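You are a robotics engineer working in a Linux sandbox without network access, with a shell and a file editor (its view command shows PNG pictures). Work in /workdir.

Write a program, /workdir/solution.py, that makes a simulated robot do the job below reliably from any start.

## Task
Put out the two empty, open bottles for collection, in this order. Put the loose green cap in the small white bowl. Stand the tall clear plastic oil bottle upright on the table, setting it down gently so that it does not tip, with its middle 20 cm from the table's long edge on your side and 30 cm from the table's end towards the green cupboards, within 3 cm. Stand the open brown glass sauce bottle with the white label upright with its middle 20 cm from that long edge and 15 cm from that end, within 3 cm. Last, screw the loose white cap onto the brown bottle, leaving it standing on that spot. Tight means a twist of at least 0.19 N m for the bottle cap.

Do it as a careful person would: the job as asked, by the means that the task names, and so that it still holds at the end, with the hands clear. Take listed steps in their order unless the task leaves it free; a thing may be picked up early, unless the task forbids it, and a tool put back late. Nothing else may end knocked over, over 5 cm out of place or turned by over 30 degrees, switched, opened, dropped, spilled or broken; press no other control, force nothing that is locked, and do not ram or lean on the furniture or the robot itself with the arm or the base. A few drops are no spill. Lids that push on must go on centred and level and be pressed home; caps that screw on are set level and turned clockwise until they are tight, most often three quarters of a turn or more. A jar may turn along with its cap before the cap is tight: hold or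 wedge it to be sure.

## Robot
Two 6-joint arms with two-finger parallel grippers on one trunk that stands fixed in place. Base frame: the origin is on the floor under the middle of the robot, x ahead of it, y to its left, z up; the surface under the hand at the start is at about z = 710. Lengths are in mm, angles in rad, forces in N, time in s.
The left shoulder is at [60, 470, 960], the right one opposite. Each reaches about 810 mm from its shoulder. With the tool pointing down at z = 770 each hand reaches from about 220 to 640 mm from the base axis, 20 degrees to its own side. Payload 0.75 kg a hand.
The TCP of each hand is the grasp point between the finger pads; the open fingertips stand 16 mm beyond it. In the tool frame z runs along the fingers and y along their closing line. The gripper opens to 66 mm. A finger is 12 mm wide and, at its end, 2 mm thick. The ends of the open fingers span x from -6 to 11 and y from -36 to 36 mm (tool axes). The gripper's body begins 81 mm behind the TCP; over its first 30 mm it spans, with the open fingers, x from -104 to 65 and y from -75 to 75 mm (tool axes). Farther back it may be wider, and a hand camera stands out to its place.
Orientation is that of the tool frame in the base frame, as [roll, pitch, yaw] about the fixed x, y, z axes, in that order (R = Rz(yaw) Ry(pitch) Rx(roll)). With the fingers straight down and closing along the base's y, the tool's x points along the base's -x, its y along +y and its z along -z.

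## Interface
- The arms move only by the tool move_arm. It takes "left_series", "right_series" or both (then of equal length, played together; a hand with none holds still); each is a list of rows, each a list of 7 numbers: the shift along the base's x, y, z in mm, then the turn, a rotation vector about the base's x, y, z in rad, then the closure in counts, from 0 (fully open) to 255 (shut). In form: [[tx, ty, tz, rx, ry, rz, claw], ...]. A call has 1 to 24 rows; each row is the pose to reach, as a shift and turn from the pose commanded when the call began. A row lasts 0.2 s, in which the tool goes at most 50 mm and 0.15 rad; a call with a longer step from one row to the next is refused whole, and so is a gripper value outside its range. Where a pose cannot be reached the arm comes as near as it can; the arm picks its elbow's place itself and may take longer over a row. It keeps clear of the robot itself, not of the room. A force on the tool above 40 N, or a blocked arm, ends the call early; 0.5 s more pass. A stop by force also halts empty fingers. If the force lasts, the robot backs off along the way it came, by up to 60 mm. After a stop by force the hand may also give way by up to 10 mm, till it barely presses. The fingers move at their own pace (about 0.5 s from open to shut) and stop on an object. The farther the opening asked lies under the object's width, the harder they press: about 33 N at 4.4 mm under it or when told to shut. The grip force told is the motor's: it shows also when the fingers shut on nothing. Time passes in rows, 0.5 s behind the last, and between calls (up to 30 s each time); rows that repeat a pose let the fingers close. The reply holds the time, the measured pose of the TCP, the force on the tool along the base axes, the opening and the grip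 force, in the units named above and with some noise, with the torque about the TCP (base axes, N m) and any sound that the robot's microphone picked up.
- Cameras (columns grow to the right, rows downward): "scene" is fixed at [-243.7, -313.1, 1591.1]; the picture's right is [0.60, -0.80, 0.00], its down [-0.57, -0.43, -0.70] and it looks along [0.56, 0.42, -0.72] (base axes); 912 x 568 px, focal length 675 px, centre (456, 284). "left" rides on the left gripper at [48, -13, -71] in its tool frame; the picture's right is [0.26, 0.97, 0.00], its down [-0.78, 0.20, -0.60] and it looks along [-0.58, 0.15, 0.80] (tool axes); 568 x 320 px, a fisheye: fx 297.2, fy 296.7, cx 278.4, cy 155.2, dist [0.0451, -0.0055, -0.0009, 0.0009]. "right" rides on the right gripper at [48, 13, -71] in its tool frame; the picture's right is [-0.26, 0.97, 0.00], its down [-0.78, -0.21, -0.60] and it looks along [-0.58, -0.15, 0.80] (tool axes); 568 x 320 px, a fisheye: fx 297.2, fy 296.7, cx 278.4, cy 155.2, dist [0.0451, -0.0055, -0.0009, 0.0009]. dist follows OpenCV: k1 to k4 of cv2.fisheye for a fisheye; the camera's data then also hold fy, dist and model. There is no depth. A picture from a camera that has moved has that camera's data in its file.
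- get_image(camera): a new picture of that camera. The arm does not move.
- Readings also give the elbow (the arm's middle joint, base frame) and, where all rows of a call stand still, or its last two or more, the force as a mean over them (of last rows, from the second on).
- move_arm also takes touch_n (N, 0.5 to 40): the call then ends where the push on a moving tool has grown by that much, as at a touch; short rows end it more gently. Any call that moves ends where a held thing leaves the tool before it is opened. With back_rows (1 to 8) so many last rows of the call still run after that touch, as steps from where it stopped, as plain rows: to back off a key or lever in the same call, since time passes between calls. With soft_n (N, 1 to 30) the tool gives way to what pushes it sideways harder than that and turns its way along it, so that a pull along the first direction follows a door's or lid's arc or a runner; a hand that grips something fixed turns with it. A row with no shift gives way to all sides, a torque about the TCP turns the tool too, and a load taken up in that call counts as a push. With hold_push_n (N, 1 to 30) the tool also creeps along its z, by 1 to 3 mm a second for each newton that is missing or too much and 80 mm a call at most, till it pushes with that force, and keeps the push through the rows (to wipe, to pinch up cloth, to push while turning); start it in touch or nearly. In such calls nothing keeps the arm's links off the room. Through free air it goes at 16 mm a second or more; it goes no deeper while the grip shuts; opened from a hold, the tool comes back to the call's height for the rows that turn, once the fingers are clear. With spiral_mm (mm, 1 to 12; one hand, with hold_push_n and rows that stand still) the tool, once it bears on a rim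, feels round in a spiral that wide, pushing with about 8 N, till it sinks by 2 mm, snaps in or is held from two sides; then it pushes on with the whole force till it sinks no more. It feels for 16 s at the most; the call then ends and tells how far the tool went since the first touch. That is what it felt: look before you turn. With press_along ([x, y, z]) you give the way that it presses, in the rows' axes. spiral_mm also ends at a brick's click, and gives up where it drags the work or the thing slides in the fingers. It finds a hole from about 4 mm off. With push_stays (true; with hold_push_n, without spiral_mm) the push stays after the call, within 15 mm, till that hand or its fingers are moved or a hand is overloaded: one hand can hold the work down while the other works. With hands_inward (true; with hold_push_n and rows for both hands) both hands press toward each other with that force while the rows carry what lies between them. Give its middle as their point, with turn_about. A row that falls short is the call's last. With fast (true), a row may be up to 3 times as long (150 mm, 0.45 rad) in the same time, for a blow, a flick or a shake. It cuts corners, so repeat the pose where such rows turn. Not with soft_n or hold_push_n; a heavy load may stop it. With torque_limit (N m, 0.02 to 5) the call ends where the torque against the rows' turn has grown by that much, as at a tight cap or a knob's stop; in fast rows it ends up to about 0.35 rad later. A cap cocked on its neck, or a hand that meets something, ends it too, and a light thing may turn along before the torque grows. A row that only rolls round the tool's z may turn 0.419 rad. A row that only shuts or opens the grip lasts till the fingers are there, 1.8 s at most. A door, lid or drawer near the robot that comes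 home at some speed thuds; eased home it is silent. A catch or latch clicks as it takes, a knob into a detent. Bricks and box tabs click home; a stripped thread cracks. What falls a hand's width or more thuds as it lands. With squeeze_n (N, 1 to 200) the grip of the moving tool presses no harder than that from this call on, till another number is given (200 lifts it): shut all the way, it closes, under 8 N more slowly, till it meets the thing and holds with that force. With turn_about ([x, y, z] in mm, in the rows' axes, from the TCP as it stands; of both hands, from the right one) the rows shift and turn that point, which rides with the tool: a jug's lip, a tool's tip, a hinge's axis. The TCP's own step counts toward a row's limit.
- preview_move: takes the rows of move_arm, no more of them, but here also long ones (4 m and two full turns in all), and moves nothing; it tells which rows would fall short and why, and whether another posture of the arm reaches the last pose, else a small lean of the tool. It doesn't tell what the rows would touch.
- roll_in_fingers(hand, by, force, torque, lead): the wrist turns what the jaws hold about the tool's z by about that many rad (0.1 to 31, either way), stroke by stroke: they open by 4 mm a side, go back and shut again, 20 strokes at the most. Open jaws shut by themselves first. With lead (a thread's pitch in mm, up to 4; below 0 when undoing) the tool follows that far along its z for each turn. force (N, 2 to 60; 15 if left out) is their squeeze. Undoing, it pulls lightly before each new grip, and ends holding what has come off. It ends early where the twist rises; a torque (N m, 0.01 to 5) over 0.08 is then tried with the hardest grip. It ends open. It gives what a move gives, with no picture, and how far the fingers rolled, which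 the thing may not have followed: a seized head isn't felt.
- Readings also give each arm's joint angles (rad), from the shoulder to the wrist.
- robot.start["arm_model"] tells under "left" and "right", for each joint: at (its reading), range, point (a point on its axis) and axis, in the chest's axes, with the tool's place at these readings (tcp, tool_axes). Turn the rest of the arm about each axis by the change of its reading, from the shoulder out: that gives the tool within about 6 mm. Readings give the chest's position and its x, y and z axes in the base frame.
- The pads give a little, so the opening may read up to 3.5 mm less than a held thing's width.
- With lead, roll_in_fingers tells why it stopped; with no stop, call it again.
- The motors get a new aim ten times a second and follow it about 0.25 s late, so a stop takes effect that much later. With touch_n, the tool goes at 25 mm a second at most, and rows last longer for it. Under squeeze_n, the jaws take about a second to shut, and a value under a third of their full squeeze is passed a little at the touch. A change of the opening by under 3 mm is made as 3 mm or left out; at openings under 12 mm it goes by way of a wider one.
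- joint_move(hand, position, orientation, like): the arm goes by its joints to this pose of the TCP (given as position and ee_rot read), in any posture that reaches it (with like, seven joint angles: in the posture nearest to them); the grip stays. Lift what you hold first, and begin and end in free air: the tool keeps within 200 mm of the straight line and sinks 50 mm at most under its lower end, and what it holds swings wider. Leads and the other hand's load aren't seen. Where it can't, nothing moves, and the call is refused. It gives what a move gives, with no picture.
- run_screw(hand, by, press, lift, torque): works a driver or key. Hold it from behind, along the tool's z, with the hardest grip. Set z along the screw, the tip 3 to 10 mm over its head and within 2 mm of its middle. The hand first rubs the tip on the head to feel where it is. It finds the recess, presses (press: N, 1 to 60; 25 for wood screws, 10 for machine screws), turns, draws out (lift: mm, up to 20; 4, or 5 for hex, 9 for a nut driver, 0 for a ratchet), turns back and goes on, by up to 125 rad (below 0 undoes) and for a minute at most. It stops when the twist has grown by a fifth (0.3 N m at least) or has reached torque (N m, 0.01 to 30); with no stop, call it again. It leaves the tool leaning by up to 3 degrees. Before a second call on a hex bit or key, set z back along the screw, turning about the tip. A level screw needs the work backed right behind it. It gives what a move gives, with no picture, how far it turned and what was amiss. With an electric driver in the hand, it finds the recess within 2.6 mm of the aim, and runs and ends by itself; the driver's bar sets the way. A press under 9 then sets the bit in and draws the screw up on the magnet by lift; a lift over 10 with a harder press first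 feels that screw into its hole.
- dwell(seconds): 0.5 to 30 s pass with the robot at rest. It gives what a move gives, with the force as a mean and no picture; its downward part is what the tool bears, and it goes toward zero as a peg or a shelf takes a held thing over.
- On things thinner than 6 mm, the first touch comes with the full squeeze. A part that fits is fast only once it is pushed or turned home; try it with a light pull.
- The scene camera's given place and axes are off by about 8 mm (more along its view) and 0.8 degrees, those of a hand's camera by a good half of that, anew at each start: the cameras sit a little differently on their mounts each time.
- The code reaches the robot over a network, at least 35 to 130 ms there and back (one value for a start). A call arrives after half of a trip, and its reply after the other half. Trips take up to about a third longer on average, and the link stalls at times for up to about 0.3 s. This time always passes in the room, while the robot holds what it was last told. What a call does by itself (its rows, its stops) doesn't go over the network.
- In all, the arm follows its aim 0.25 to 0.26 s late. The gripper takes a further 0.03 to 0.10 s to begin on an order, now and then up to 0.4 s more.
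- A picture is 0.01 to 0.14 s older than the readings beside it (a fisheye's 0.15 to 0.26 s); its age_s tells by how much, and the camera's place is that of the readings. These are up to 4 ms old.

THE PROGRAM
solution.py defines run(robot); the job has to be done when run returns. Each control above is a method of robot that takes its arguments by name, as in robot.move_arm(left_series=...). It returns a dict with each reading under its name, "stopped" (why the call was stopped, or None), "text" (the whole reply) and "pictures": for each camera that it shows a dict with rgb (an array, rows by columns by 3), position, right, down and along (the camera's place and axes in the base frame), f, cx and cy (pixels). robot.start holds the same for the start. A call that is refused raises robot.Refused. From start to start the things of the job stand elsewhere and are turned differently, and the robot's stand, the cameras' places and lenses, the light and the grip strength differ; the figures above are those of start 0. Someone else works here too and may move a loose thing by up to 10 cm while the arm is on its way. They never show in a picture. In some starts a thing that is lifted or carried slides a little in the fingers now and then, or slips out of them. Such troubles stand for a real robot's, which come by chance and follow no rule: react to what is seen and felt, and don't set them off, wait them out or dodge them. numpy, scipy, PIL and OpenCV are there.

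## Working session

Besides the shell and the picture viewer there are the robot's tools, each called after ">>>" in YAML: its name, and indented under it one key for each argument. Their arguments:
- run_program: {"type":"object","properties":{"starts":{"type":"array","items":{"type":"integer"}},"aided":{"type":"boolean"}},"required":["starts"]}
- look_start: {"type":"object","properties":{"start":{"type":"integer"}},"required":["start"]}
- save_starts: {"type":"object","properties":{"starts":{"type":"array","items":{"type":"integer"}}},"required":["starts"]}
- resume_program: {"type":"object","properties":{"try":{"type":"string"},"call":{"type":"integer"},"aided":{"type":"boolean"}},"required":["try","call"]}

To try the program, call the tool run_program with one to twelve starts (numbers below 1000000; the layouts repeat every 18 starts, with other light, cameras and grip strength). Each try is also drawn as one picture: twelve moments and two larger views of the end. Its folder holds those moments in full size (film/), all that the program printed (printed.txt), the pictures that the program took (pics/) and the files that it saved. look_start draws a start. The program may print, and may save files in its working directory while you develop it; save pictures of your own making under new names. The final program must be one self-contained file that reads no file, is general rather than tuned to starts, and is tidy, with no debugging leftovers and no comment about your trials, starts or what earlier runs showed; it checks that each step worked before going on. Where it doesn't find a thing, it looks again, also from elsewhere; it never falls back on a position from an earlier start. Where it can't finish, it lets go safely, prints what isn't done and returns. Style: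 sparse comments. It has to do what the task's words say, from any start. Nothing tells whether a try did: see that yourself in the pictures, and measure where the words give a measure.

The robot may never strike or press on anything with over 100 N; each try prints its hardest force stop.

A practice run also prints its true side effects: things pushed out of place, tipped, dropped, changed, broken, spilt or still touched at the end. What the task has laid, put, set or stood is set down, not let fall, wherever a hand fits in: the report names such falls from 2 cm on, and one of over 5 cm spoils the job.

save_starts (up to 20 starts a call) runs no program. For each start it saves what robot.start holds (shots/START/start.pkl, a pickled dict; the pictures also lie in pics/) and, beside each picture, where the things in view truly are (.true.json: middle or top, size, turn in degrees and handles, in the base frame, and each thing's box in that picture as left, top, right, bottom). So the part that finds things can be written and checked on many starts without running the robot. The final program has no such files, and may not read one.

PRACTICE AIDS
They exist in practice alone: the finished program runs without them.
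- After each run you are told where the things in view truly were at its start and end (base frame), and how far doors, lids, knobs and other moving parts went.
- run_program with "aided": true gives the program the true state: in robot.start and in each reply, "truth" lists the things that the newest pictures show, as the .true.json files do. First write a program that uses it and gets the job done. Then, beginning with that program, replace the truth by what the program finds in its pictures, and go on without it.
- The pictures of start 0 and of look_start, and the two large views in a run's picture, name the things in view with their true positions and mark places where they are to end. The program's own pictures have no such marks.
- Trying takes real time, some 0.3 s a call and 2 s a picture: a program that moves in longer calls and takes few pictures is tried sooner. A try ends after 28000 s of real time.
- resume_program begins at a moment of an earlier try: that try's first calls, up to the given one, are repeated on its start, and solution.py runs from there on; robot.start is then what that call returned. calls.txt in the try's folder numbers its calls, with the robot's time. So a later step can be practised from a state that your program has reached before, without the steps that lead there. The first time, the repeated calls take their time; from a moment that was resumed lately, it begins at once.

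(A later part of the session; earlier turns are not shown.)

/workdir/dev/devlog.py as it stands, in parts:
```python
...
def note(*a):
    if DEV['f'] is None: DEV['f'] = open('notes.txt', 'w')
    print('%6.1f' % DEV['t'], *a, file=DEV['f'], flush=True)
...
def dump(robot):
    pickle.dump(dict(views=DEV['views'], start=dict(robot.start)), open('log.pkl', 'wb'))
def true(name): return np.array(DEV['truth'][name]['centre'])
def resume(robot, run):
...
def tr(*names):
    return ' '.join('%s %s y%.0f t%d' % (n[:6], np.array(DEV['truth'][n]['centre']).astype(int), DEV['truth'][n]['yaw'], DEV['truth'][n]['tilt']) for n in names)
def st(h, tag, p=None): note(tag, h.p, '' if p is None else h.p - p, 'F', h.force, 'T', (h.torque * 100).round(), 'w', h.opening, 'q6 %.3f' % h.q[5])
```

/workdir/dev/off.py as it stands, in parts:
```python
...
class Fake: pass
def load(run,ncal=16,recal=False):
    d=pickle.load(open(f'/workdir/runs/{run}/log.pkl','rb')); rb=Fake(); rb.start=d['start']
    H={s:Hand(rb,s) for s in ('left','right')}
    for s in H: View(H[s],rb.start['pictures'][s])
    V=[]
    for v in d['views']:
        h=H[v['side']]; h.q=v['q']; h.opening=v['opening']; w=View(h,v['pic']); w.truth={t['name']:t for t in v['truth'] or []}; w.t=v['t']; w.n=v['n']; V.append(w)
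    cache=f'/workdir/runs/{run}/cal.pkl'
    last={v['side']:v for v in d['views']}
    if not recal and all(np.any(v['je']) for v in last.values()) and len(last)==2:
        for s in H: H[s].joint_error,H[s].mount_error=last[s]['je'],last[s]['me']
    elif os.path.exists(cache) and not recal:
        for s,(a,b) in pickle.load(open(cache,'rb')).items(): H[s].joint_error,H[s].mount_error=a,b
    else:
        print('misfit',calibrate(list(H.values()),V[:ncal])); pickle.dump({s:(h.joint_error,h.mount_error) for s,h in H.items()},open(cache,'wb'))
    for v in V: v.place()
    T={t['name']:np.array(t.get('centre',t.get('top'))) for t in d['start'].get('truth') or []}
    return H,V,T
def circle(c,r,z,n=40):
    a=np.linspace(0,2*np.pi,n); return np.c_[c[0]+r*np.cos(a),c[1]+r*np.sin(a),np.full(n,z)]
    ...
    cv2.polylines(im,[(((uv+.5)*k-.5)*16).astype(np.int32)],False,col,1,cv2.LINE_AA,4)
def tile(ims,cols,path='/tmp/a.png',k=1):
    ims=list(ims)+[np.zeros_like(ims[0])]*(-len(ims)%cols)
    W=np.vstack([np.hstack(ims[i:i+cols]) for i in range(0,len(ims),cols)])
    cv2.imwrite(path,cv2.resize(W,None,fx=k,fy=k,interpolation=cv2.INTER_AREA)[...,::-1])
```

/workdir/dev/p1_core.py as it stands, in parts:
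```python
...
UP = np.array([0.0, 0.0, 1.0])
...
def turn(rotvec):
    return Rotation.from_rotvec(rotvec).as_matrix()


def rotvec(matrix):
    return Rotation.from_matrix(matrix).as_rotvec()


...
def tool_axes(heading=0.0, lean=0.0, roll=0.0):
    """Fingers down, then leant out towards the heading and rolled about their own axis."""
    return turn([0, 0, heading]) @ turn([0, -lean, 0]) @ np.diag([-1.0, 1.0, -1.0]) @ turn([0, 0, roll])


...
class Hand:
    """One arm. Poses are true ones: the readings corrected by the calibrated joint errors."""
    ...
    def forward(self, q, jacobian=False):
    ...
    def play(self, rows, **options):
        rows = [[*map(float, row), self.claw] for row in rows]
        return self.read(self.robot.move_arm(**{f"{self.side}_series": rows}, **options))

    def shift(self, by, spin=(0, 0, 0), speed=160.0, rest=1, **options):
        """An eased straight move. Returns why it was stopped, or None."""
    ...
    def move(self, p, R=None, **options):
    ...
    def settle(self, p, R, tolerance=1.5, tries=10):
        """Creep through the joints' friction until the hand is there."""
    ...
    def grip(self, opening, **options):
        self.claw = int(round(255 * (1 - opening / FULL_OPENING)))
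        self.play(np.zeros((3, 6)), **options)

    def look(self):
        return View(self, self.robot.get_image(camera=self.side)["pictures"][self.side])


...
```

View /tmp/b1.png

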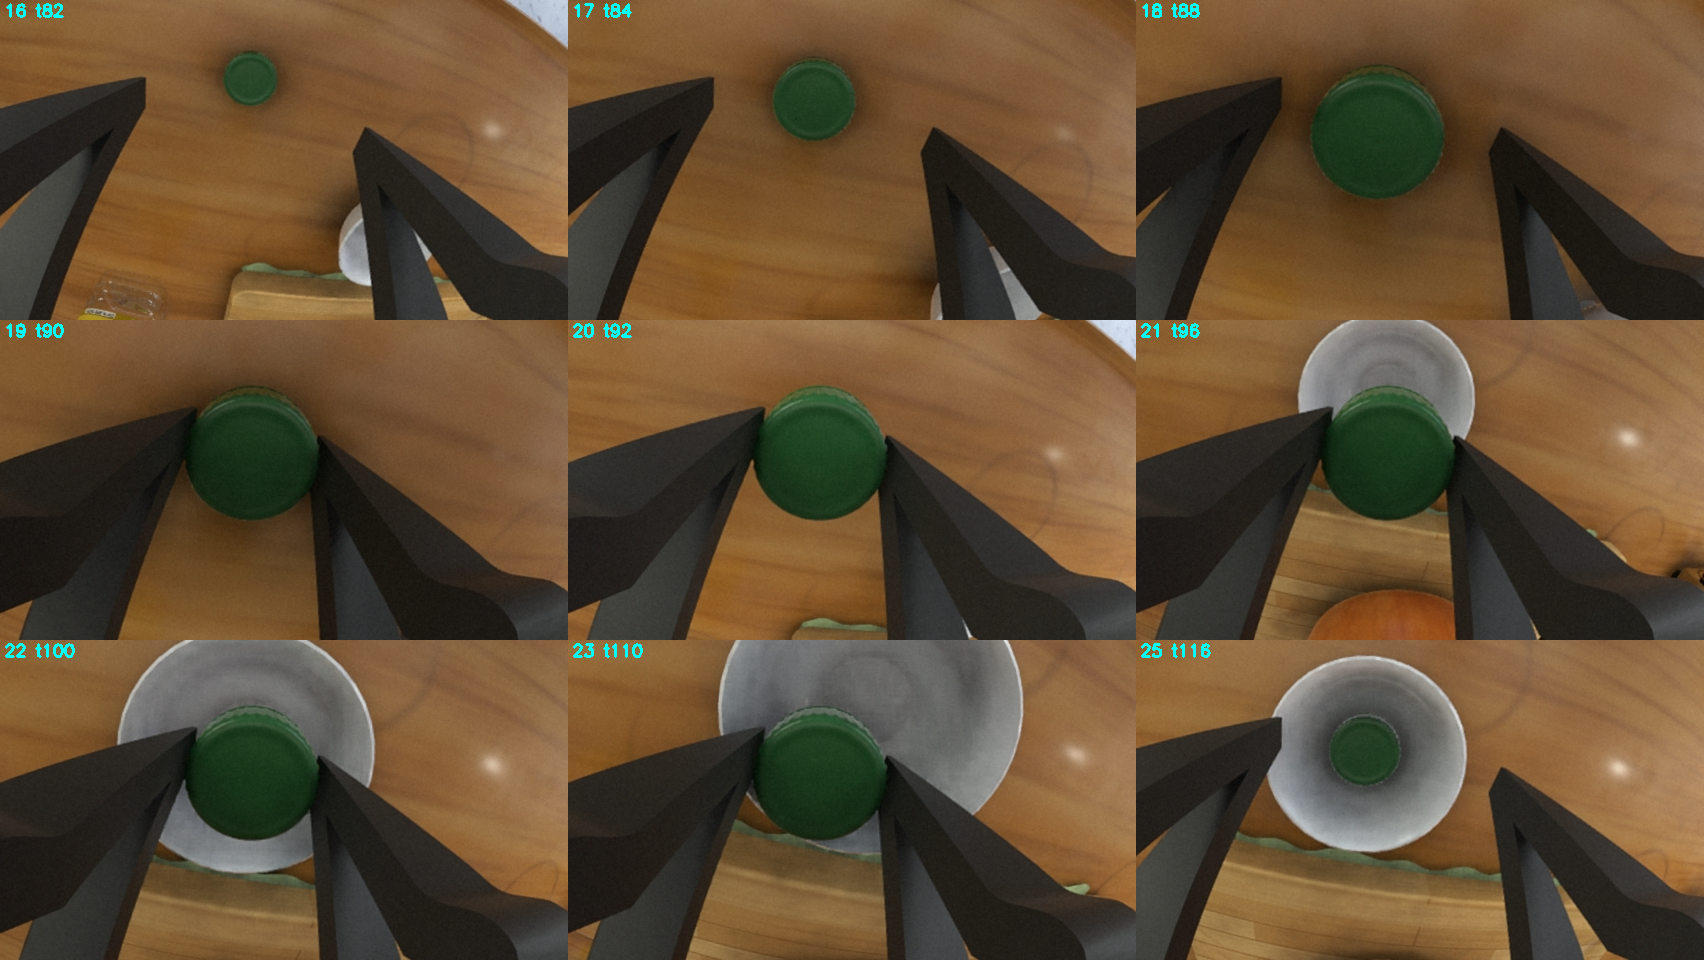

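View /tmp/b2.png

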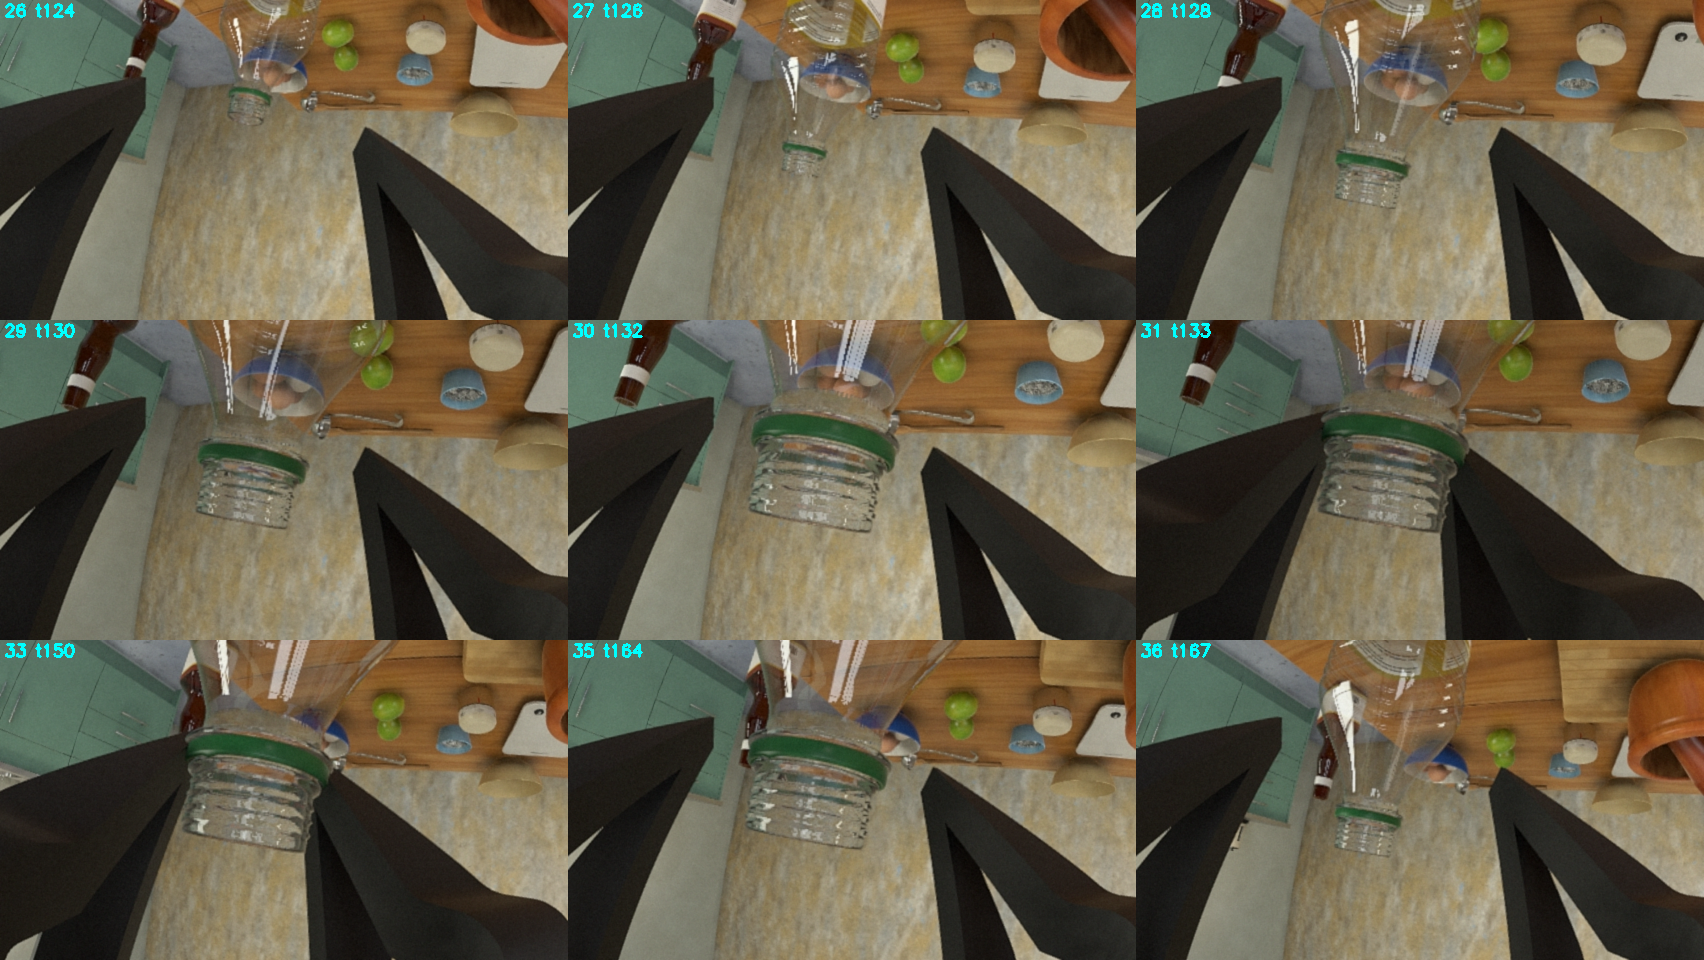

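View /tmp/b3.png

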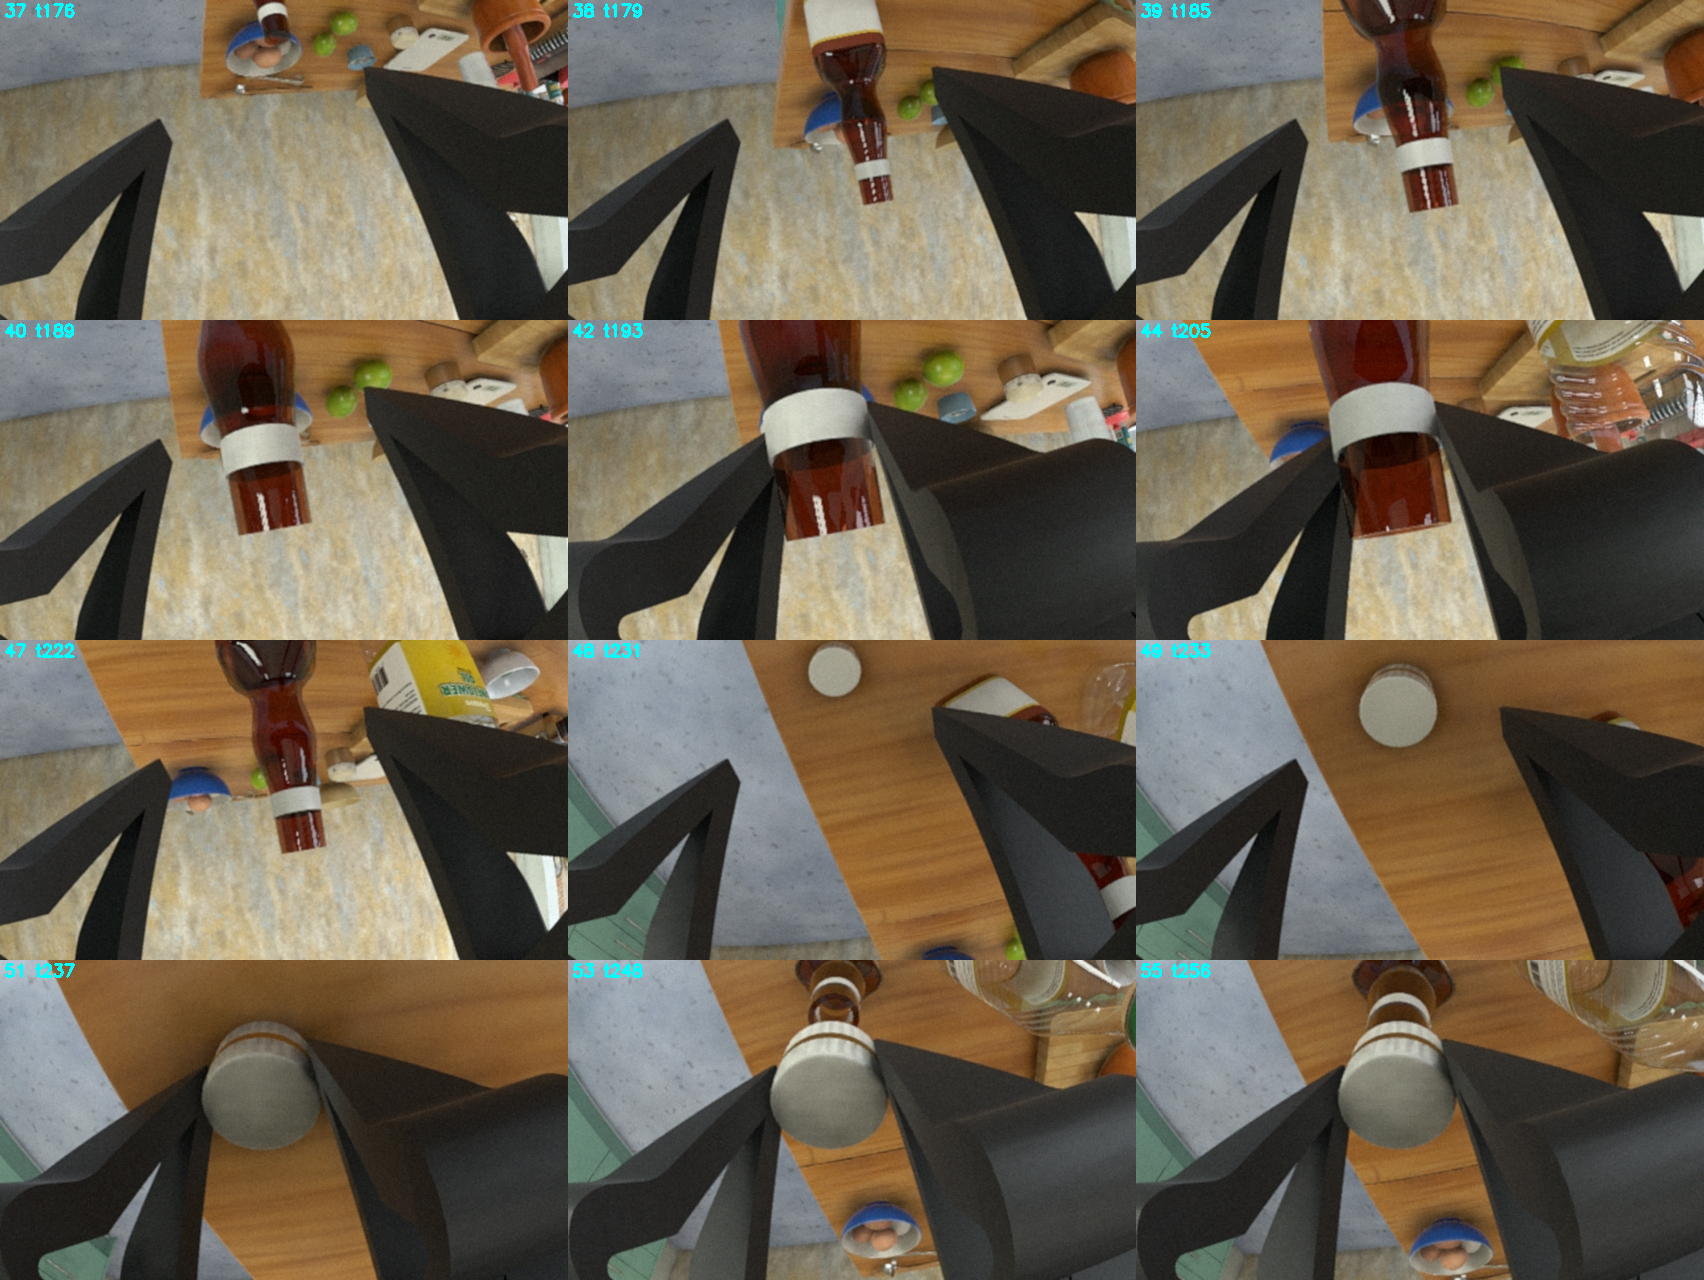

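```bash
cd /workdir; cut -c1-200 runs/009_start0/notes.txt | tail -48; grep -i -n "cap" runs/009_start0/printed.txt | cut -c1-300 | head; cat shots/0/pics/*left*.true.json | python -c "
import json,sys
d=json.load(sys.stdin)
for t in (d if isinstance(d,list) else d['things']): 
    if 'bottle' in t['name'] or 'lid' in t['name']: print(t)"
```

```text
 256.7 bottle [406 -92 930] y-107 t0 fish s [405 -94 810] y111 t0
 271.8 bottle [402 -94 938] y68 t2 fish s [405 -94 810] y111 t0
 276.2 bottle [405 -94 927] y69 t2 fish s [405 -94 810] y111 t0
 277.1 down [407.9 -95.9 939.9] [ 0.7 -0.  -0.1] F [3.4 4.4 5.1] T [-30.  29.   3.] w 30.7 q6 -2.121
 277.8 down [407.6 -95.2 938.8] [ 0.4  0.7 -1.2] F [3.3 3.5 6.2] T [-33.  33.   3.] w 30.7 q6 -2.121
 278.6 down [406.9 -95.8 935.9] [-0.3  0.1 -4.1] F [4.6 3.4 5. ] T [-32.  32.   1.] w 30.7 q6 -2.121
 279.3 down [406.9 -95.7 934.3] [-0.2  0.2 -5.7] F [3.8 3.9 6.4] T [-34.  33.   2.] w 30.7 q6 -2.121
 280.1 down [406.6 -95.9 932.3] [-0.5 -0.1 -7.7] F [4.1 3.3 5.8] T [-31.  34.   0.] w 30.7 q6 -2.121
 280.8 down [407.  -95.4 932.1] [-0.1  0.4 -7.9] F [1.7 2.3 5.6] T [-31.  32.  -1.] w 30.7 q6 -2.121
 281.6 down [407.2 -95.4 930.8] [ 0.1  0.4 -9.2] F [3.3 3.2 6. ] T [-28.  36.   0.] w 30.7 q6 -2.121
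 282.3 down [407.2 -95.9 929. ] [  0.1  -0.1 -11. ] F [2.9 2.7 6.6] T [-30.  36.   2.] w 30.7 q6 -2.121
 283.1 down [407.2 -95.8 927.1] [  0.1   0.  -12.9] F [2.9 2.  6.2] T [-31.  37.   1.] w 30.7 q6 -2.121
 283.9 down [406.9 -95.8 925.1] [ -0.2   0.  -14.9] F [1.8 2.4 6.1] T [-30.  32.   1.] w 30.7 q6 -2.121
 284.6 down [407.2 -95.8 922.7] [  0.1   0.  -17.3] F [3.1 2.7 5.3] T [-36.  30.   0.] w 30.7 q6 -2.121
 285.4 down [407.  -96.1 920.7] [ -0.1  -0.3 -19.3] F [2.5 2.2 6.2] T [-30.  33.   2.] w 30.7 q6 -2.121
 286.1 down [406.7 -96.1 919.1] [ -0.4  -0.3 -20.9] F [ 3.7  4.2 10.5] T [-44.  49.  -1.] w 30.7 q6 -2.121
 286.9 down [407.1 -95.9 919. ] [ -0.   -0.1 -21. ] F [ 2.3  1.9 10.8] T [-61.  59.   1.] w 30.7 q6 -2.121
 286.9 bottle [405 -94 906] y69 t1 fish s [406 -93 810] y111 t1
 288.3 turn [409.1 -95.6 917.7] [  2.    0.2 -22.3] F [ 5.1  4.4 18.7] T [-62.  44.  10.] w 30.7 q6 -1.621
 288.3 bottle [407 -93 905] y41 t0 fish s [407 -93 810] y110 t0
 289.7 turn [408.4 -95.5 917.1] [  1.2   0.4 -22.9] F [ 6.   3.3 19.7] T [-71.  71.  15.] w 31.1 q6 -1.124
 289.7 bottle [407 -92 905] y12 t0 fish s [407 -92 810] y110 t0
 291.1 turn [408.9 -93.3 917. ] [  1.8   2.5 -23. ] F [ 7.4  6.8 21.2] T [-59.  64.  12.] w 31.1 q6 -0.618
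 291.1 bottle [408 -90 905] y-18 t1 fish s [408 -91 810] y110 t1
 292.5 turn [410.1 -93.5 916.4] [  3.    2.4 -23.6] F [ 8.4  8.2 19.8] T [-53.  16.   9.] w 31.1 q6 -0.122
 292.5 bottle [410 -90 905] y-47 t1 fish s [408 -91 810] y109 t1
 293.9 turn [410.2 -92.7 915.7] [  3.1   3.1 -24.3] F [ 8.3  8.1 20.4] T [-73.  19.  10.] w 30.7 q6 0.370
 293.9 bottle [411 -90 904] y-75 t1 fish s [409 -89 811] y102 t1
 295.3 turn [411.1 -93.4 914.6] [  4.    2.5 -25.4] F [ 6.9  7.1 19.5] T [-98.  11.   9.] w 31.1 q6 0.866
 295.3 bottle [412 -91 904] y-103 t2 fish s [410 -88 811] y95 t2
 296.7 turn [409.1 -92.8 913.5] [  2.    3.  -26.5] F [ 7.7  8.  19.3] T [-121.   49.   16.] w 31.4 q6 1.360
 296.7 bottle [410 -91 904] y-132 t2 fish s [410 -88 811] y92 t2
 298.2 turn [407.7 -90.9 912.4] [  0.6   4.9 -27.6] F [ 4.1  5.5 16.6] T [-60.  43.  11.] w 31.8 q6 1.861
 298.2 bottle [408 -89 904] y-163 t2 fish s [409 -87 811] y91 t1
 299.7 turn [409.5 -88.3 911.5] [  2.4   7.5 -28.5] F [ 9.9 11.5 19.4] T [-49.  33.  16.] w 31.8 q6 2.356
 299.7 bottle [410 -87 903] y167 t1 fish s [410 -86 810] y90 t1
 301.1 turn [411.3 -90.  910.1] [  4.2   5.8 -29.9] F [ 8.3  8.2 20.5] T [-51.  27.  33.] w 31.1 q6 2.831
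 301.1 bottle [411 -88 903] y140 t0 fish s [411 -88 810] y77 t0
 302.1 TEXT ['right hand out of reach, approached as far as the arm can: row 2 (row 2: joint 6 at its end (1 is at the shoulder); short by 0.0 mm and 0.017 rad)']
 302.1 turn [411.9 -90.  909.5] [  4.8   5.9 -30.5] F [ 5.8  7.  17.5] T [-54. -20.  26.] w 30.7 q6 3.044
 302.1 bottle [411 -87 903] y128 t0 fish s [411 -87 810] y67 t0
{'name': 'lid', 'centre': [330.0, 120.0, 719.0], 'size': [37.0, 37.0, 18.0], 'yaw': -90.0, 'tilt': 0, 'foot_top_z': [710.0, 728.0], 'box': [293, -3, 326, 29]}
{'name': 'sunflower oil bottle', 'centre': [580.0, 40.0, 846.0], 'size': [80.0, 80.0, 273.0], 'yaw': -90.0, 'tilt': 0, 'foot_top_z': [710.0, 983.0], 'box': [133, 143, 243, 353]}
{'name': 'fish sauce bottle', 'centre': [599.0, -207.0, 810.0], 'size': [69.0, 69.0, 200.0], 'yaw': 111.0, 'tilt': 0, 'foot_top_z': [710.0, 910.0], 'box': [-11, 184, 38, 240]}
{'name': 'bottle cap', 'centre': [340.0, -190.0, 722.0], 'size': [32.0, 32.0, 24.0], 'yaw': -90.0, 'tilt': 0, 'foot_top_z': [710.0, 734.0], 'box': [48, -35, 88, 3]}
```

```bash
cd /workdir/dev; cat > e4.py <<'EOF'
N=('bottle cap','fish sauce bottle')
def run(robot):
    L,R=resume(robot,'008_start0')
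    try:
        R.look(); note(tr(*N))
        t=R.p+np.r_[true(N[1])[:2]-true(N[0])[:2],0]
        R.move(t+10*UP,tool_axes(0,0,-3.0)); R.settle(t+10*UP,tool_axes(0,0,-3.0),1); R.look(); note(tr(*N))
        for k in range(4):
            R.play([np.r_[0,0,0,R.read_R[:,2]*(-.1)*i] for i in (1,2)]); st(R,'free-',t)
        for k in range(2):
            R.play([np.r_[0,0,0,R.read_R[:,2]*(.02)*i] for i in (1,2)]); st(R,'free+',t)
        R.settle(t+10*UP,tool_axes(0,0,-3.75),1);R.look()
        t=R.p+np.r_[true(N[1])[:2]-true(N[0])[:2],0]; t[2]=940
        R.settle(t,R.R,.8); R.look(); note(tr(*N))
        for k in range(13):
            R.shift(np.r_[(t-R.p)[:2]*.6,-2.],rest=0); st(R,'down',t)
        R.look(); note(tr(*N))
        for k in range(13):
            r=R.play([np.r_[0,0,0,R.read_R[:,2]*.11*i] for i in (1,2,3,4)],hold_push_n=28); st(R,'turn',t); R.look(); note(tr(*N))
            if r['stopped']: break
        R.grip(50); st(R,'open',t); R.shift([0,0,50]); R.look(); note(tr(*N))
    finally: dump(robot)
EOF
cat p1_core.py devlog.py e4.py > ../solution.py
```

```text
(no output)
```

>>> resume_program:
  try: "008_start0"
  call: 212
  aided: true

```text
start 0: the program ran to its end; ended at 316 s after 69 calls; force stops 0; side effects: none; picture: runs/010_start0/film.png
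truly, at the start (base frame, mm): lid middle [330.0, 120.0, 719.0], turned -90.0 degrees; small bowl middle [426.0, 255.0, 732.0], turned -165.0 degrees; sunflower oil bottle middle [580.0, 40.0, 846.0], turned -90.0 degrees; arm mounting strip top [340.0, 400.0, 710.0], turned -90.0 degrees; fish sauce bottle middle [599.0, -207.0, 810.0], turned 111.0 degrees; bottle cap middle [340.0, -190.0, 722.0], turned -90.0 degrees; wooden mortar middle [610.0, 300.0, 794.0], turned 150.0 degrees; wooden pestle middle [630.0, 329.0, 850.0], turned -69.0 degrees
truly, at the end (base frame, mm): lid middle [427.0, 253.0, 726.0], turned -112.0 degrees; small bowl middle [427.0, 254.0, 732.0], turned -165.0 degrees; sunflower oil bottle middle [407.0, 45.0, 846.0], turned -90.0 degrees; arm mounting strip top [340.0, 400.0, 710.0], turned -90.0 degrees; fish sauce bottle middle [406.0, -69.0, 810.0], turned 56.0 degrees; bottle cap middle [406.0, -69.0, 903.0], turned 150.0 degrees; lime middle [800.0, 20.0, 733.0], turned -70.0 degrees
```

```bash
cd /workdir; cut -c1-170 runs/010_start0/notes.txt; cat runs/010_start0/printed.txt | cut -c1-300
```

```text
 256.7 bottle [406 -92 930] y-107 t0 fish s [405 -94 810] y111 t0
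 271.7 bottle [402 -94 940] y65 t1 fish s [405 -94 810] y111 t0
 272.7 free- [403.5 -94.9 951.1] [-1.2  1.  10.2] F [ 7.3  8.7 -2.6] T [-10.  -6.   0.] w 30.7 q6 -2.307
 273.7 free- [403.3 -94.5 951.3] [-1.4  1.3 10.4] F [ 9.4 10.1 -1.6] T [-4. 11. -6.] w 30.7 q6 -2.513
 274.6 free- [403.9 -95.5 951.7] [-0.8  0.3 10.8] F [ 0.4  2.4 -5.2] T [ 25. -33.  -8.] w 30.7 q6 -2.721
 275.6 free- [402.6 -94.7 952.5] [-2.   1.1 11.6] F [-0.2  0.7 -5. ] T [  0. -10.   2.] w 30.7 q6 -2.922
 276.5 free+ [403.3 -95.1 953. ] [-1.3  0.7 12.2] F [ 0.1  0.2 -5. ] T [ 5. -5.  5.] w 30.7 q6 -2.901
 277.5 free+ [404.4 -95.8 953.2] [-0.3 -0.  12.3] F [ 8.5  9.4 -0.1] T [-22.  18.   3.] w 30.7 q6 -2.854
 285.2 bottle [405 -93 929] y108 t1 fish s [405 -94 810] y111 t0
 286.0 down [407.7 -94.7 939.6] [ 1.2  0.3 -0.4] F [3.2 5.  5.4] T [-41.  24.  -1.] w 30.7 q6 -2.864
 286.7 down [407.6 -94.8 937.1] [ 1.1  0.1 -2.9] F [4.8 5.2 5.1] T [-26.  34.   0.] w 30.7 q6 -2.864
 287.5 down [408.  -94.9 935.9] [ 1.5  0.  -4.1] F [4.9 4.1 6.4] T [-30.  36.   2.] w 30.7 q6 -2.864
 288.2 down [407.7 -95.2 932.8] [ 1.2 -0.3 -7.2] F [9.6 7.7 8.7] T [-28.  43.   1.] w 30.7 q6 -2.864
 289.0 down [406.4 -95.1 930.2] [-0.1 -0.2 -9.8] F [6.5 5.2 6.6] T [-27.  35.   7.] w 30.7 q6 -2.864
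 289.8 down [406.1 -95.4 928.5] [ -0.4  -0.5 -11.5] F [5.6 5.8 4.7] T [-27.  32.   3.] w 30.7 q6 -2.864
 290.5 down [406.1 -95.3 926.7] [ -0.4  -0.4 -13.3] F [5.8 5.8 4.8] T [-26.  38.   0.] w 30.7 q6 -2.864
 291.3 down [405.9 -94.8 926.5] [ -0.6   0.1 -13.5] F [-0.8 -1.3  2.7] T [-26.  34.   2.] w 30.7 q6 -2.862
 292.0 down [406.5 -94.3 926. ] [ -0.    0.6 -14. ] F [2.4 3.4 6.1] T [-28.  36.   6.] w 30.7 q6 -2.862
 292.8 down [406.5 -94.5 924.4] [ -0.    0.4 -15.6] F [1.8 2.2 5.5] T [-27.  38.   2.] w 30.7 q6 -2.862
 293.5 down [406.2 -94.6 922.1] [ -0.3   0.3 -17.9] F [2.4 3.2 6.2] T [-30.  33.   3.] w 30.7 q6 -2.862
 294.3 down [406.2 -94.7 920.7] [ -0.3   0.2 -19.3] F [2.7 2.9 6. ] T [-30.  35.   0.] w 30.7 q6 -2.862
 295.1 down [406.1 -95.  919.3] [ -0.4  -0.1 -20.7] F [0.2 1.  4.6] T [-33.  35.  -1.] w 30.7 q6 -2.862
 295.1 bottle [404 -94 908] y108 t1 fish s [405 -94 810] y111 t0
 296.5 turn [410.6 -93.5 916. ] [  4.1   1.4 -24. ] F [ 6.1  6.1 25.3] T [-81.  33.   9.] w 30.7 q6 -2.435
 296.5 bottle [409 -92 906] y85 t1 fish s [407 -92 810] y108 t1
 297.9 turn [412.7 -92.1 914.9] [  6.2   2.9 -25.1] F [ 9.4  8.2 31.6] T [-105.   24.   17.] w 31.1 q6 -2.002
 297.9 bottle [411 -90 906] y60 t1 fish s [408 -90 811] y105 t1
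 299.3 turn [410.2 -88.6 913.9] [  3.7   6.4 -26.1] F [ 7.1  8.2 35.7] T [-105.   53.   21.] w 31.4 q6 -1.580
 299.3 bottle [408 -85 905] y34 t1 fish s [407 -86 810] y97 t1
 300.7 turn [409.4 -87.6 913.2] [  2.9   7.3 -26.8] F [ 7.8  8.8 34.4] T [-73.  55.  14.] w 31.4 q6 -1.148
 300.7 bottle [408 -84 905] y8 t1 fish s [407 -85 810] y97 t1
 302.1 turn [410.8 -85.9 912.4] [  4.3   9.1 -27.6] F [ 9.6 10.3 35.7] T [-55.  39.  18.] w 31.1 q6 -0.724
 302.1 bottle [409 -82 905] y-18 t2 fish s [408 -84 811] y96 t2
 303.5 turn [413.2 -86.4 911.4] [  6.7   8.6 -28.6] F [ 9.9  8.4 35. ] T [-61.  -8.  17.] w 30.7 q6 -0.314
 303.5 bottle [412 -82 905] y-41 t2 fish s [409 -84 811] y96 t2
 304.9 turn [414.2 -86.2 909.7] [  7.7   8.7 -30.3] F [11.4  9.4 34.7] T [-68. -33.  23.] w 31.8 q6 0.096
 304.9 bottle [414 -82 905] y-65 t3 fish s [410 -83 811] y94 t3
 306.4 turn [412.7 -85.3 907.6] [  6.2   9.6 -32.4] F [ 9.4  7.8 36.7] T [-84.  -2.  27.] w 32.9 q6 0.515
 306.4 bottle [413 -82 904] y-92 t2 fish s [409 -82 811] y90 t2
 307.8 turn [409.3 -84.  905.7] [  2.8  11.  -34.3] F [ 4.   4.4 33.1] T [-73. -11.  18.] w 32.9 q6 0.930
 307.8 bottle [409 -81 904] y-120 t1 fish s [407 -81 810] y88 t1
 309.2 turn [406.4 -83.1 903.6] [ -0.1  11.8 -36.4] F [-2.  -0.3 29.9] T [-61.  14.  16.] w 32.2 q6 1.356
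 309.2 bottle [406 -81 903] y-148 t0 fish s [406 -81 810] y87 t0
 310.6 turn [406.8 -81.4 902. ] [  0.3  13.6 -38. ] F [-0.2  0.2 33.4] T [-57.  29.  45.] w 31.1 q6 1.754
 310.6 bottle [406 -80 903] y-172 t0 fish s [406 -80 810] y84 t0
 312.1 turn [407.8 -79.6 899.7] [  1.3  15.4 -40.3] F [ 2.   1.9 31.7] T [-18.  -5.  46.] w 30.7 q6 2.162
 312.1 bottle [406 -76 903] y170 t0 fish s [405 -77 810] y76 t0
 313.5 turn [409.7 -75.2 898. ] [  3.2  19.8 -42. ] F [-1.3  0.1 30.6] T [-16. -81.  42.] w 31.8 q6 2.559
 313.5 bottle [408 -71 903] y150 t1 fish s [407 -70 810] y56 t1
 314.9 open [401.4 -87.9 853.4] [ -5.1   7.1 -86.6] F [0.5 0.9 8.4] T [12. -6. -3.] w 49.6 q6 2.595
 316.2 bottle [406 -69 903] y150 t0 fish s [406 -69 810] y56 t0
```

```bash
cd /workdir/dev; cat > e5.py <<'EOF'
def run(robot):
    hands = L, R = Hand(robot, 'left'), Hand(robot, 'right')
    rng=np.random.default_rng(1); LOG=[]
    cmd={h.side:[h.read_p.copy(),h.read_R.copy()] for h in hands}
    play=Hand.play
    def p2(self,rows,**o):
        r=play(self,rows,**o); c=cmd[self.side]; row=np.array(rows[-1],float)
        c[0]=c[0]+row[:3]; c[1]=turn(row[3:])@c[1]
        LOG.append(dict(side=self.side,p=c[0],R=c[1],q=self.q,F=self.force,T=self.torque,rp=self.read_p,rR=self.read_R,n=len(rows),row=row,stopped=r['stopped'],t=r['time'],keys=list(r.keys())))
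        return r
    Hand.play=p2
    try:
        R.move(np.array([260,-400,1080.]),tool_axes())
        for h,poses in ((L,[((330,120,900),tool_axes(0,-.25)),((430,130,1040),tool_axes(-.6,.75))]),(R,[((400,-100,1000),tool_axes()),((480,-260,1030),tool_axes(.5,.8))])):
            for p,Rr in poses:
                h.move(np.array(p,float),Rr)
                for k in range(30):
                    s=rng.choice([2,5,15])
                    h.shift(rng.normal(size=3)*s+.15*(p-h.p),rng.normal(size=3)*s/300+.15*rotvec(Rr@h.R.T),rest=rng.choice([0,0,3]))
                for k in range(3): h.play(np.zeros((3,6)))
            h.move(np.array([260,h.outward*400,1080.]),tool_axes())
    finally:
        dump(robot); pickle.dump(LOG,open('sysid.pkl','wb'))
EOF
cat p1_core.py devlog.py e5.py > ../solution.py
```

```text
(no output)
```

>>> run_program:
  starts: [0,4]
  aided: true

```text
start 0: the program ran to its end; ended at 163 s after 139 calls; force stops 0; side effects: none; picture: runs/011_start0/film.png
truly, at the start (base frame, mm): lid middle [330.0, 120.0, 719.0], turned -90.0 degrees; small bowl middle [426.0, 255.0, 732.0], turned -165.0 degrees; sunflower oil bottle middle [580.0, 40.0, 846.0], turned -90.0 degrees; arm mounting strip top [340.0, 400.0, 710.0], turned -90.0 degrees; fish sauce bottle middle [599.0, -207.0, 810.0], turned 111.0 degrees; bottle cap middle [340.0, -190.0, 722.0], turned -90.0 degrees; wooden mortar middle [610.0, 300.0, 794.0], turned 150.0 degrees; wooden pestle middle [630.0, 329.0, 850.0], turned -69.0 degrees
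truly, at the end (base frame, mm): lid middle [330.0, 120.0, 719.0], turned -90.0 degrees; small bowl middle [426.0, 255.0, 732.0], turned -165.0 degrees; sunflower oil bottle middle [580.0, 40.0, 846.0], turned -90.0 degrees; arm mounting strip top [340.0, 400.0, 710.0], turned -90.0 degrees; fish sauce bottle middle [599.0, -207.0, 810.0], turned 111.0 degrees; bottle cap middle [340.0, -190.0, 722.0], turned -90.0 degrees; wooden pestle middle [630.0, 329.0, 850.0], turned -69.0 degrees
truly, parts that move: dial turns from 0 (shut) to 355 (open) degrees: 0 at the start, 0 to 0 on the way, 0 at the end

start 4: the program ran to its end; ended at 165 s after 139 calls; force stops 0; side effects: none; picture: runs/011_start4/film.png
truly, at the start (base frame, mm): lid middle [351.0, 20.0, 719.0], turned -90.0 degrees; small bowl middle [342.0, 179.0, 732.0], turned -23.0 degrees; sunflower oil bottle middle [601.0, -60.0, 846.0], turned -90.0 degrees; arm mounting strip top [440.0, 300.0, 710.0], turned -90.0 degrees; fish sauce bottle middle [596.0, -236.0, 810.0], turned 169.0 degrees; wooden pestle middle [651.0, 229.0, 851.0], turned -69.0 degrees; wooden mortar middle [631.0, 200.0, 794.0], turned 150.0 degrees; bottle cap middle [440.0, -290.0, 722.0], turned -90.0 degrees; chopping board middle [631.0, 220.0, 729.0], turned -90.0 degrees; non-slip mat middle [628.0, 208.0, 712.0], turned -90.0 degrees
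truly, at the end (base frame, mm): lid middle [351.0, 20.0, 719.0], turned -90.0 degrees; small bowl middle [342.0, 179.0, 732.0], turned -23.0 degrees; sunflower oil bottle middle [601.0, -60.0, 846.0], turned -90.0 degrees; arm mounting strip top [440.0, 300.0, 710.0], turned -90.0 degrees; fish sauce bottle middle [596.0, -236.0, 810.0], turned 169.0 degrees; bottle cap middle [440.0, -290.0, 722.0], turned -90.0 degrees
```

```bash
cd /workdir/dev; cat > sid.py <<'EOF'
from off import *
import matplotlib; matplotlib.use('Agg'); import matplotlib.pyplot as plt
fig,ax=plt.subplots(4,6,figsize=(18,10)); row=0
for run in ('011_start0','011_start4'):
    d=pickle.load(open(f'/workdir/runs/{run}/log.pkl','rb')); rb=Fake(); rb.start=d['start']
    LOG=pickle.load(open(f'/workdir/runs/{run}/sysid.pkl','rb'))
    if row==0: print(LOG[-3]['keys'], LOG[-2]['keys'])
    for s in ('left','right'):
        h=Hand(rb,s); lag=[];tau=[];col=[]
        for k,e in enumerate([e for e in LOG if e['side']==s]):
            J=h.forward(e['q'],True); 
            l=np.linalg.solve(J,np.r_[e['p']-e['rp'],200*rotvec(e['R']@e['rR'].T)])
            J[3:]/=200; J[:3]/=1000
            lag.append(l); tau.append(-J.T@np.r_[e['F'],e['T']]); col.append(k)
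        lag=np.array(lag);tau=np.array(tau)
        for j in range(6):
            k,b=np.polyfit(lag[:,j],tau[:,j],1)
            ax[row,j].scatter(lag[:,j]*1000,tau[:,j],c=col,s=10); ax[row,j].set_title(f'{run[-1]} {s} j{j+1} K={k:.1f} b={b:.2f}')
        row+=1
plt.tight_layout(); plt.savefig('/tmp/a.png',dpi=90)
EOF
python sid.py
```

```text
Traceback (most recent call last):
  File "/workdir/dev/sid.py", line 2, in <module>
    import matplotlib; matplotlib.use('Agg'); import matplotlib.pyplot as plt
    ^^^^^^^^^^^^^^^^^
ModuleNotFoundError: No module named 'matplotlib'
```

View /tmp/a.png

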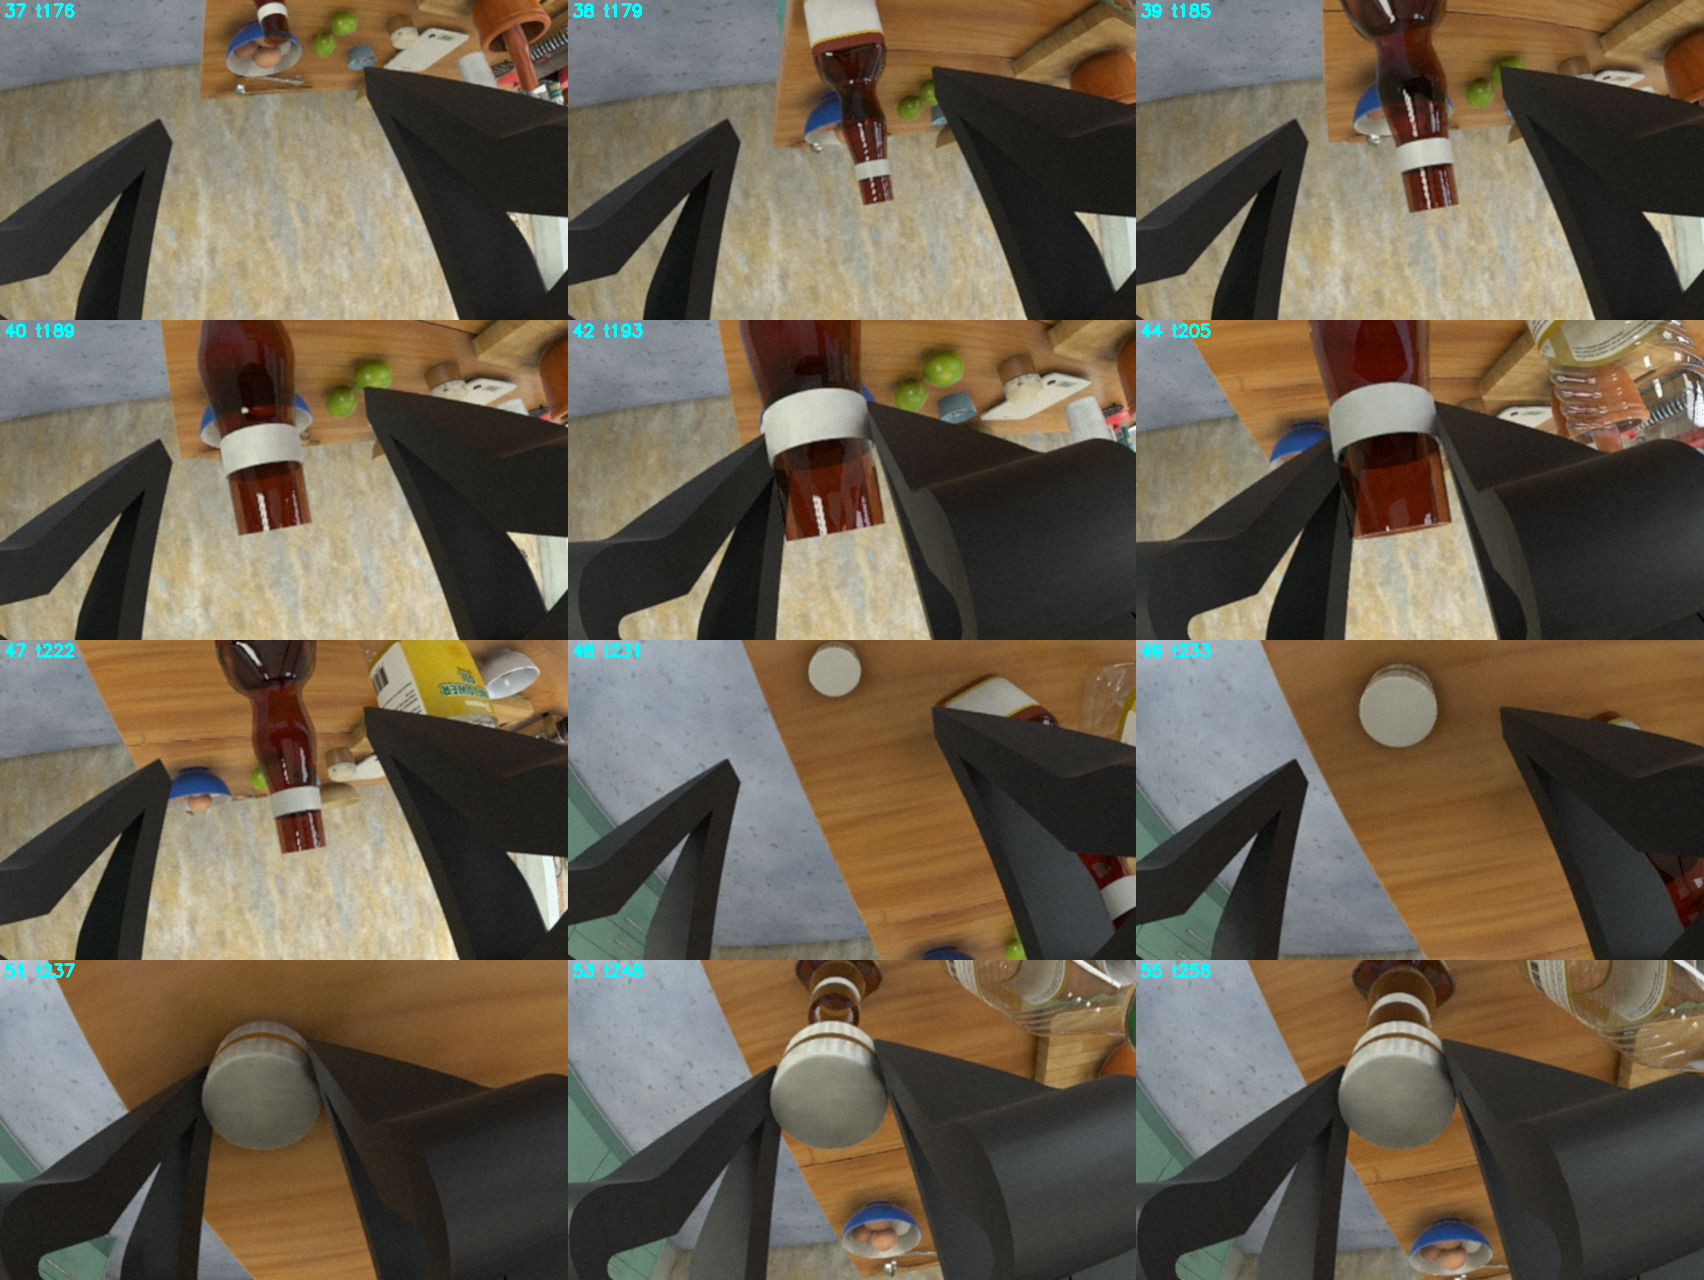

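```bash
cd /workdir/dev; cat >> off.py <<'EOF'
def scatter(x,y,title='',c=None,w=280,h=220,line=False):
    im=np.full((h,w,3),255,np.uint8); x=np.asarray(x,float); y=np.asarray(y,float)
    x0,x1,y0,y1=x.min(),x.max()+1e-9,y.min(),y.max()+1e-9
    X=lambda v:(10+(v-x0)/(x1-x0)*(w-20)); Y=lambda v:(h-25-(v-y0)/(y1-y0)*(h-50))
    if x0<0<x1: cv2.line(im,(int(X(0)),20),(int(X(0)),h-20),(200,200,200))
    if y0<0<y1: cv2.line(im,(0,int(Y(0))),(w,int(Y(0))),(200,200,200))
    for i in range(len(x)):
        t=i/len(x) if c is None else c[i]
        cv2.circle(im,(int(X(x[i])),int(Y(y[i]))),2,(int(255*t),60,int(255*(1-t))),-1)
    cv2.putText(im,title,(3,13),0,.42,(0,0,0)); cv2.putText(im,'x %.3g..%.3g y %.3g..%.3g'%(x0,x1,y0,y1),(3,h-6),0,.42,(0,0,0))
    cv2.rectangle(im,(0,0),(w-1,h-1),(0,0,0)); return im
EOF
cat > sid.py <<'EOF'
from off import *
ims=[]
for run in ('011_start0','011_start4'):
    d=pickle.load(open(f'/workdir/runs/{run}/log.pkl','rb')); rb=Fake(); rb.start=d['start']
    LOG=pickle.load(open(f'/workdir/runs/{run}/sysid.pkl','rb'))
    if not ims: print(LOG[-3]['keys'], LOG[-2]['keys'])
    for s in ('left','right'):
        h=Hand(rb,s); lag=[];tau=[];col=[]
        for k,e in enumerate([e for e in LOG if e['side']==s]):
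            J=h.forward(e['q'],True); 
            l=np.linalg.solve(J,np.r_[e['p']-e['rp'],200*rotvec(e['R']@e['rR'].T)])
            J[3:]/=200; J[:3]/=1000
            lag.append(l); tau.append(-J.T@np.r_[e['F'],e['T']]); col.append(k)
        lag=np.array(lag);tau=np.array(tau)
        for j in range(6):
            k,b=np.polyfit(lag[:,j],tau[:,j],1)
            ims.append(scatter(lag[:,j]*1000,tau[:,j],f'{run[-1]} {s} j{j+1} K={k:.1f} b={b:.2f}'))
tile(ims,6)
EOF
python sid.py
```

```text
['stopped', 'text', 'time', 'left_position', 'left_ee_rot', 'left_wrist_force', 'left_mean force', 'left_ft_torque', 'left_gripper_width', 'left_grasp_force', 'left_joint angles', 'left_elbow', 'right_position', 'right_ee_rot', 'right_wrist_force', 'right_mean force', 'right_ft_torque', 'right_gripper_width', 'right_grasp_force', 'right_joint angles', 'right_elbow', "right joints allow a turn about the tool's z of", 'chest position', 'chest axes', 'truth', 'pictures'] ['stopped', 'text', 'time', 'left_position', 'left_ee_rot', 'left_wrist_force', 'left_mean force', 'left_ft_torque', 'left_gripper_width', 'left_grasp_force', 'left_joint angles', 'left_elbow', 'right_position', 'right_ee_rot', 'right_wrist_force', 'right_mean force', 'right_ft_torque', 'right_gripper_width', 'right_grasp_force', 'right_joint angles', 'right_elbow', "right joints allow a turn about the tool's z of", 'chest position', 'chest axes', 'truth', 'pictures']
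```

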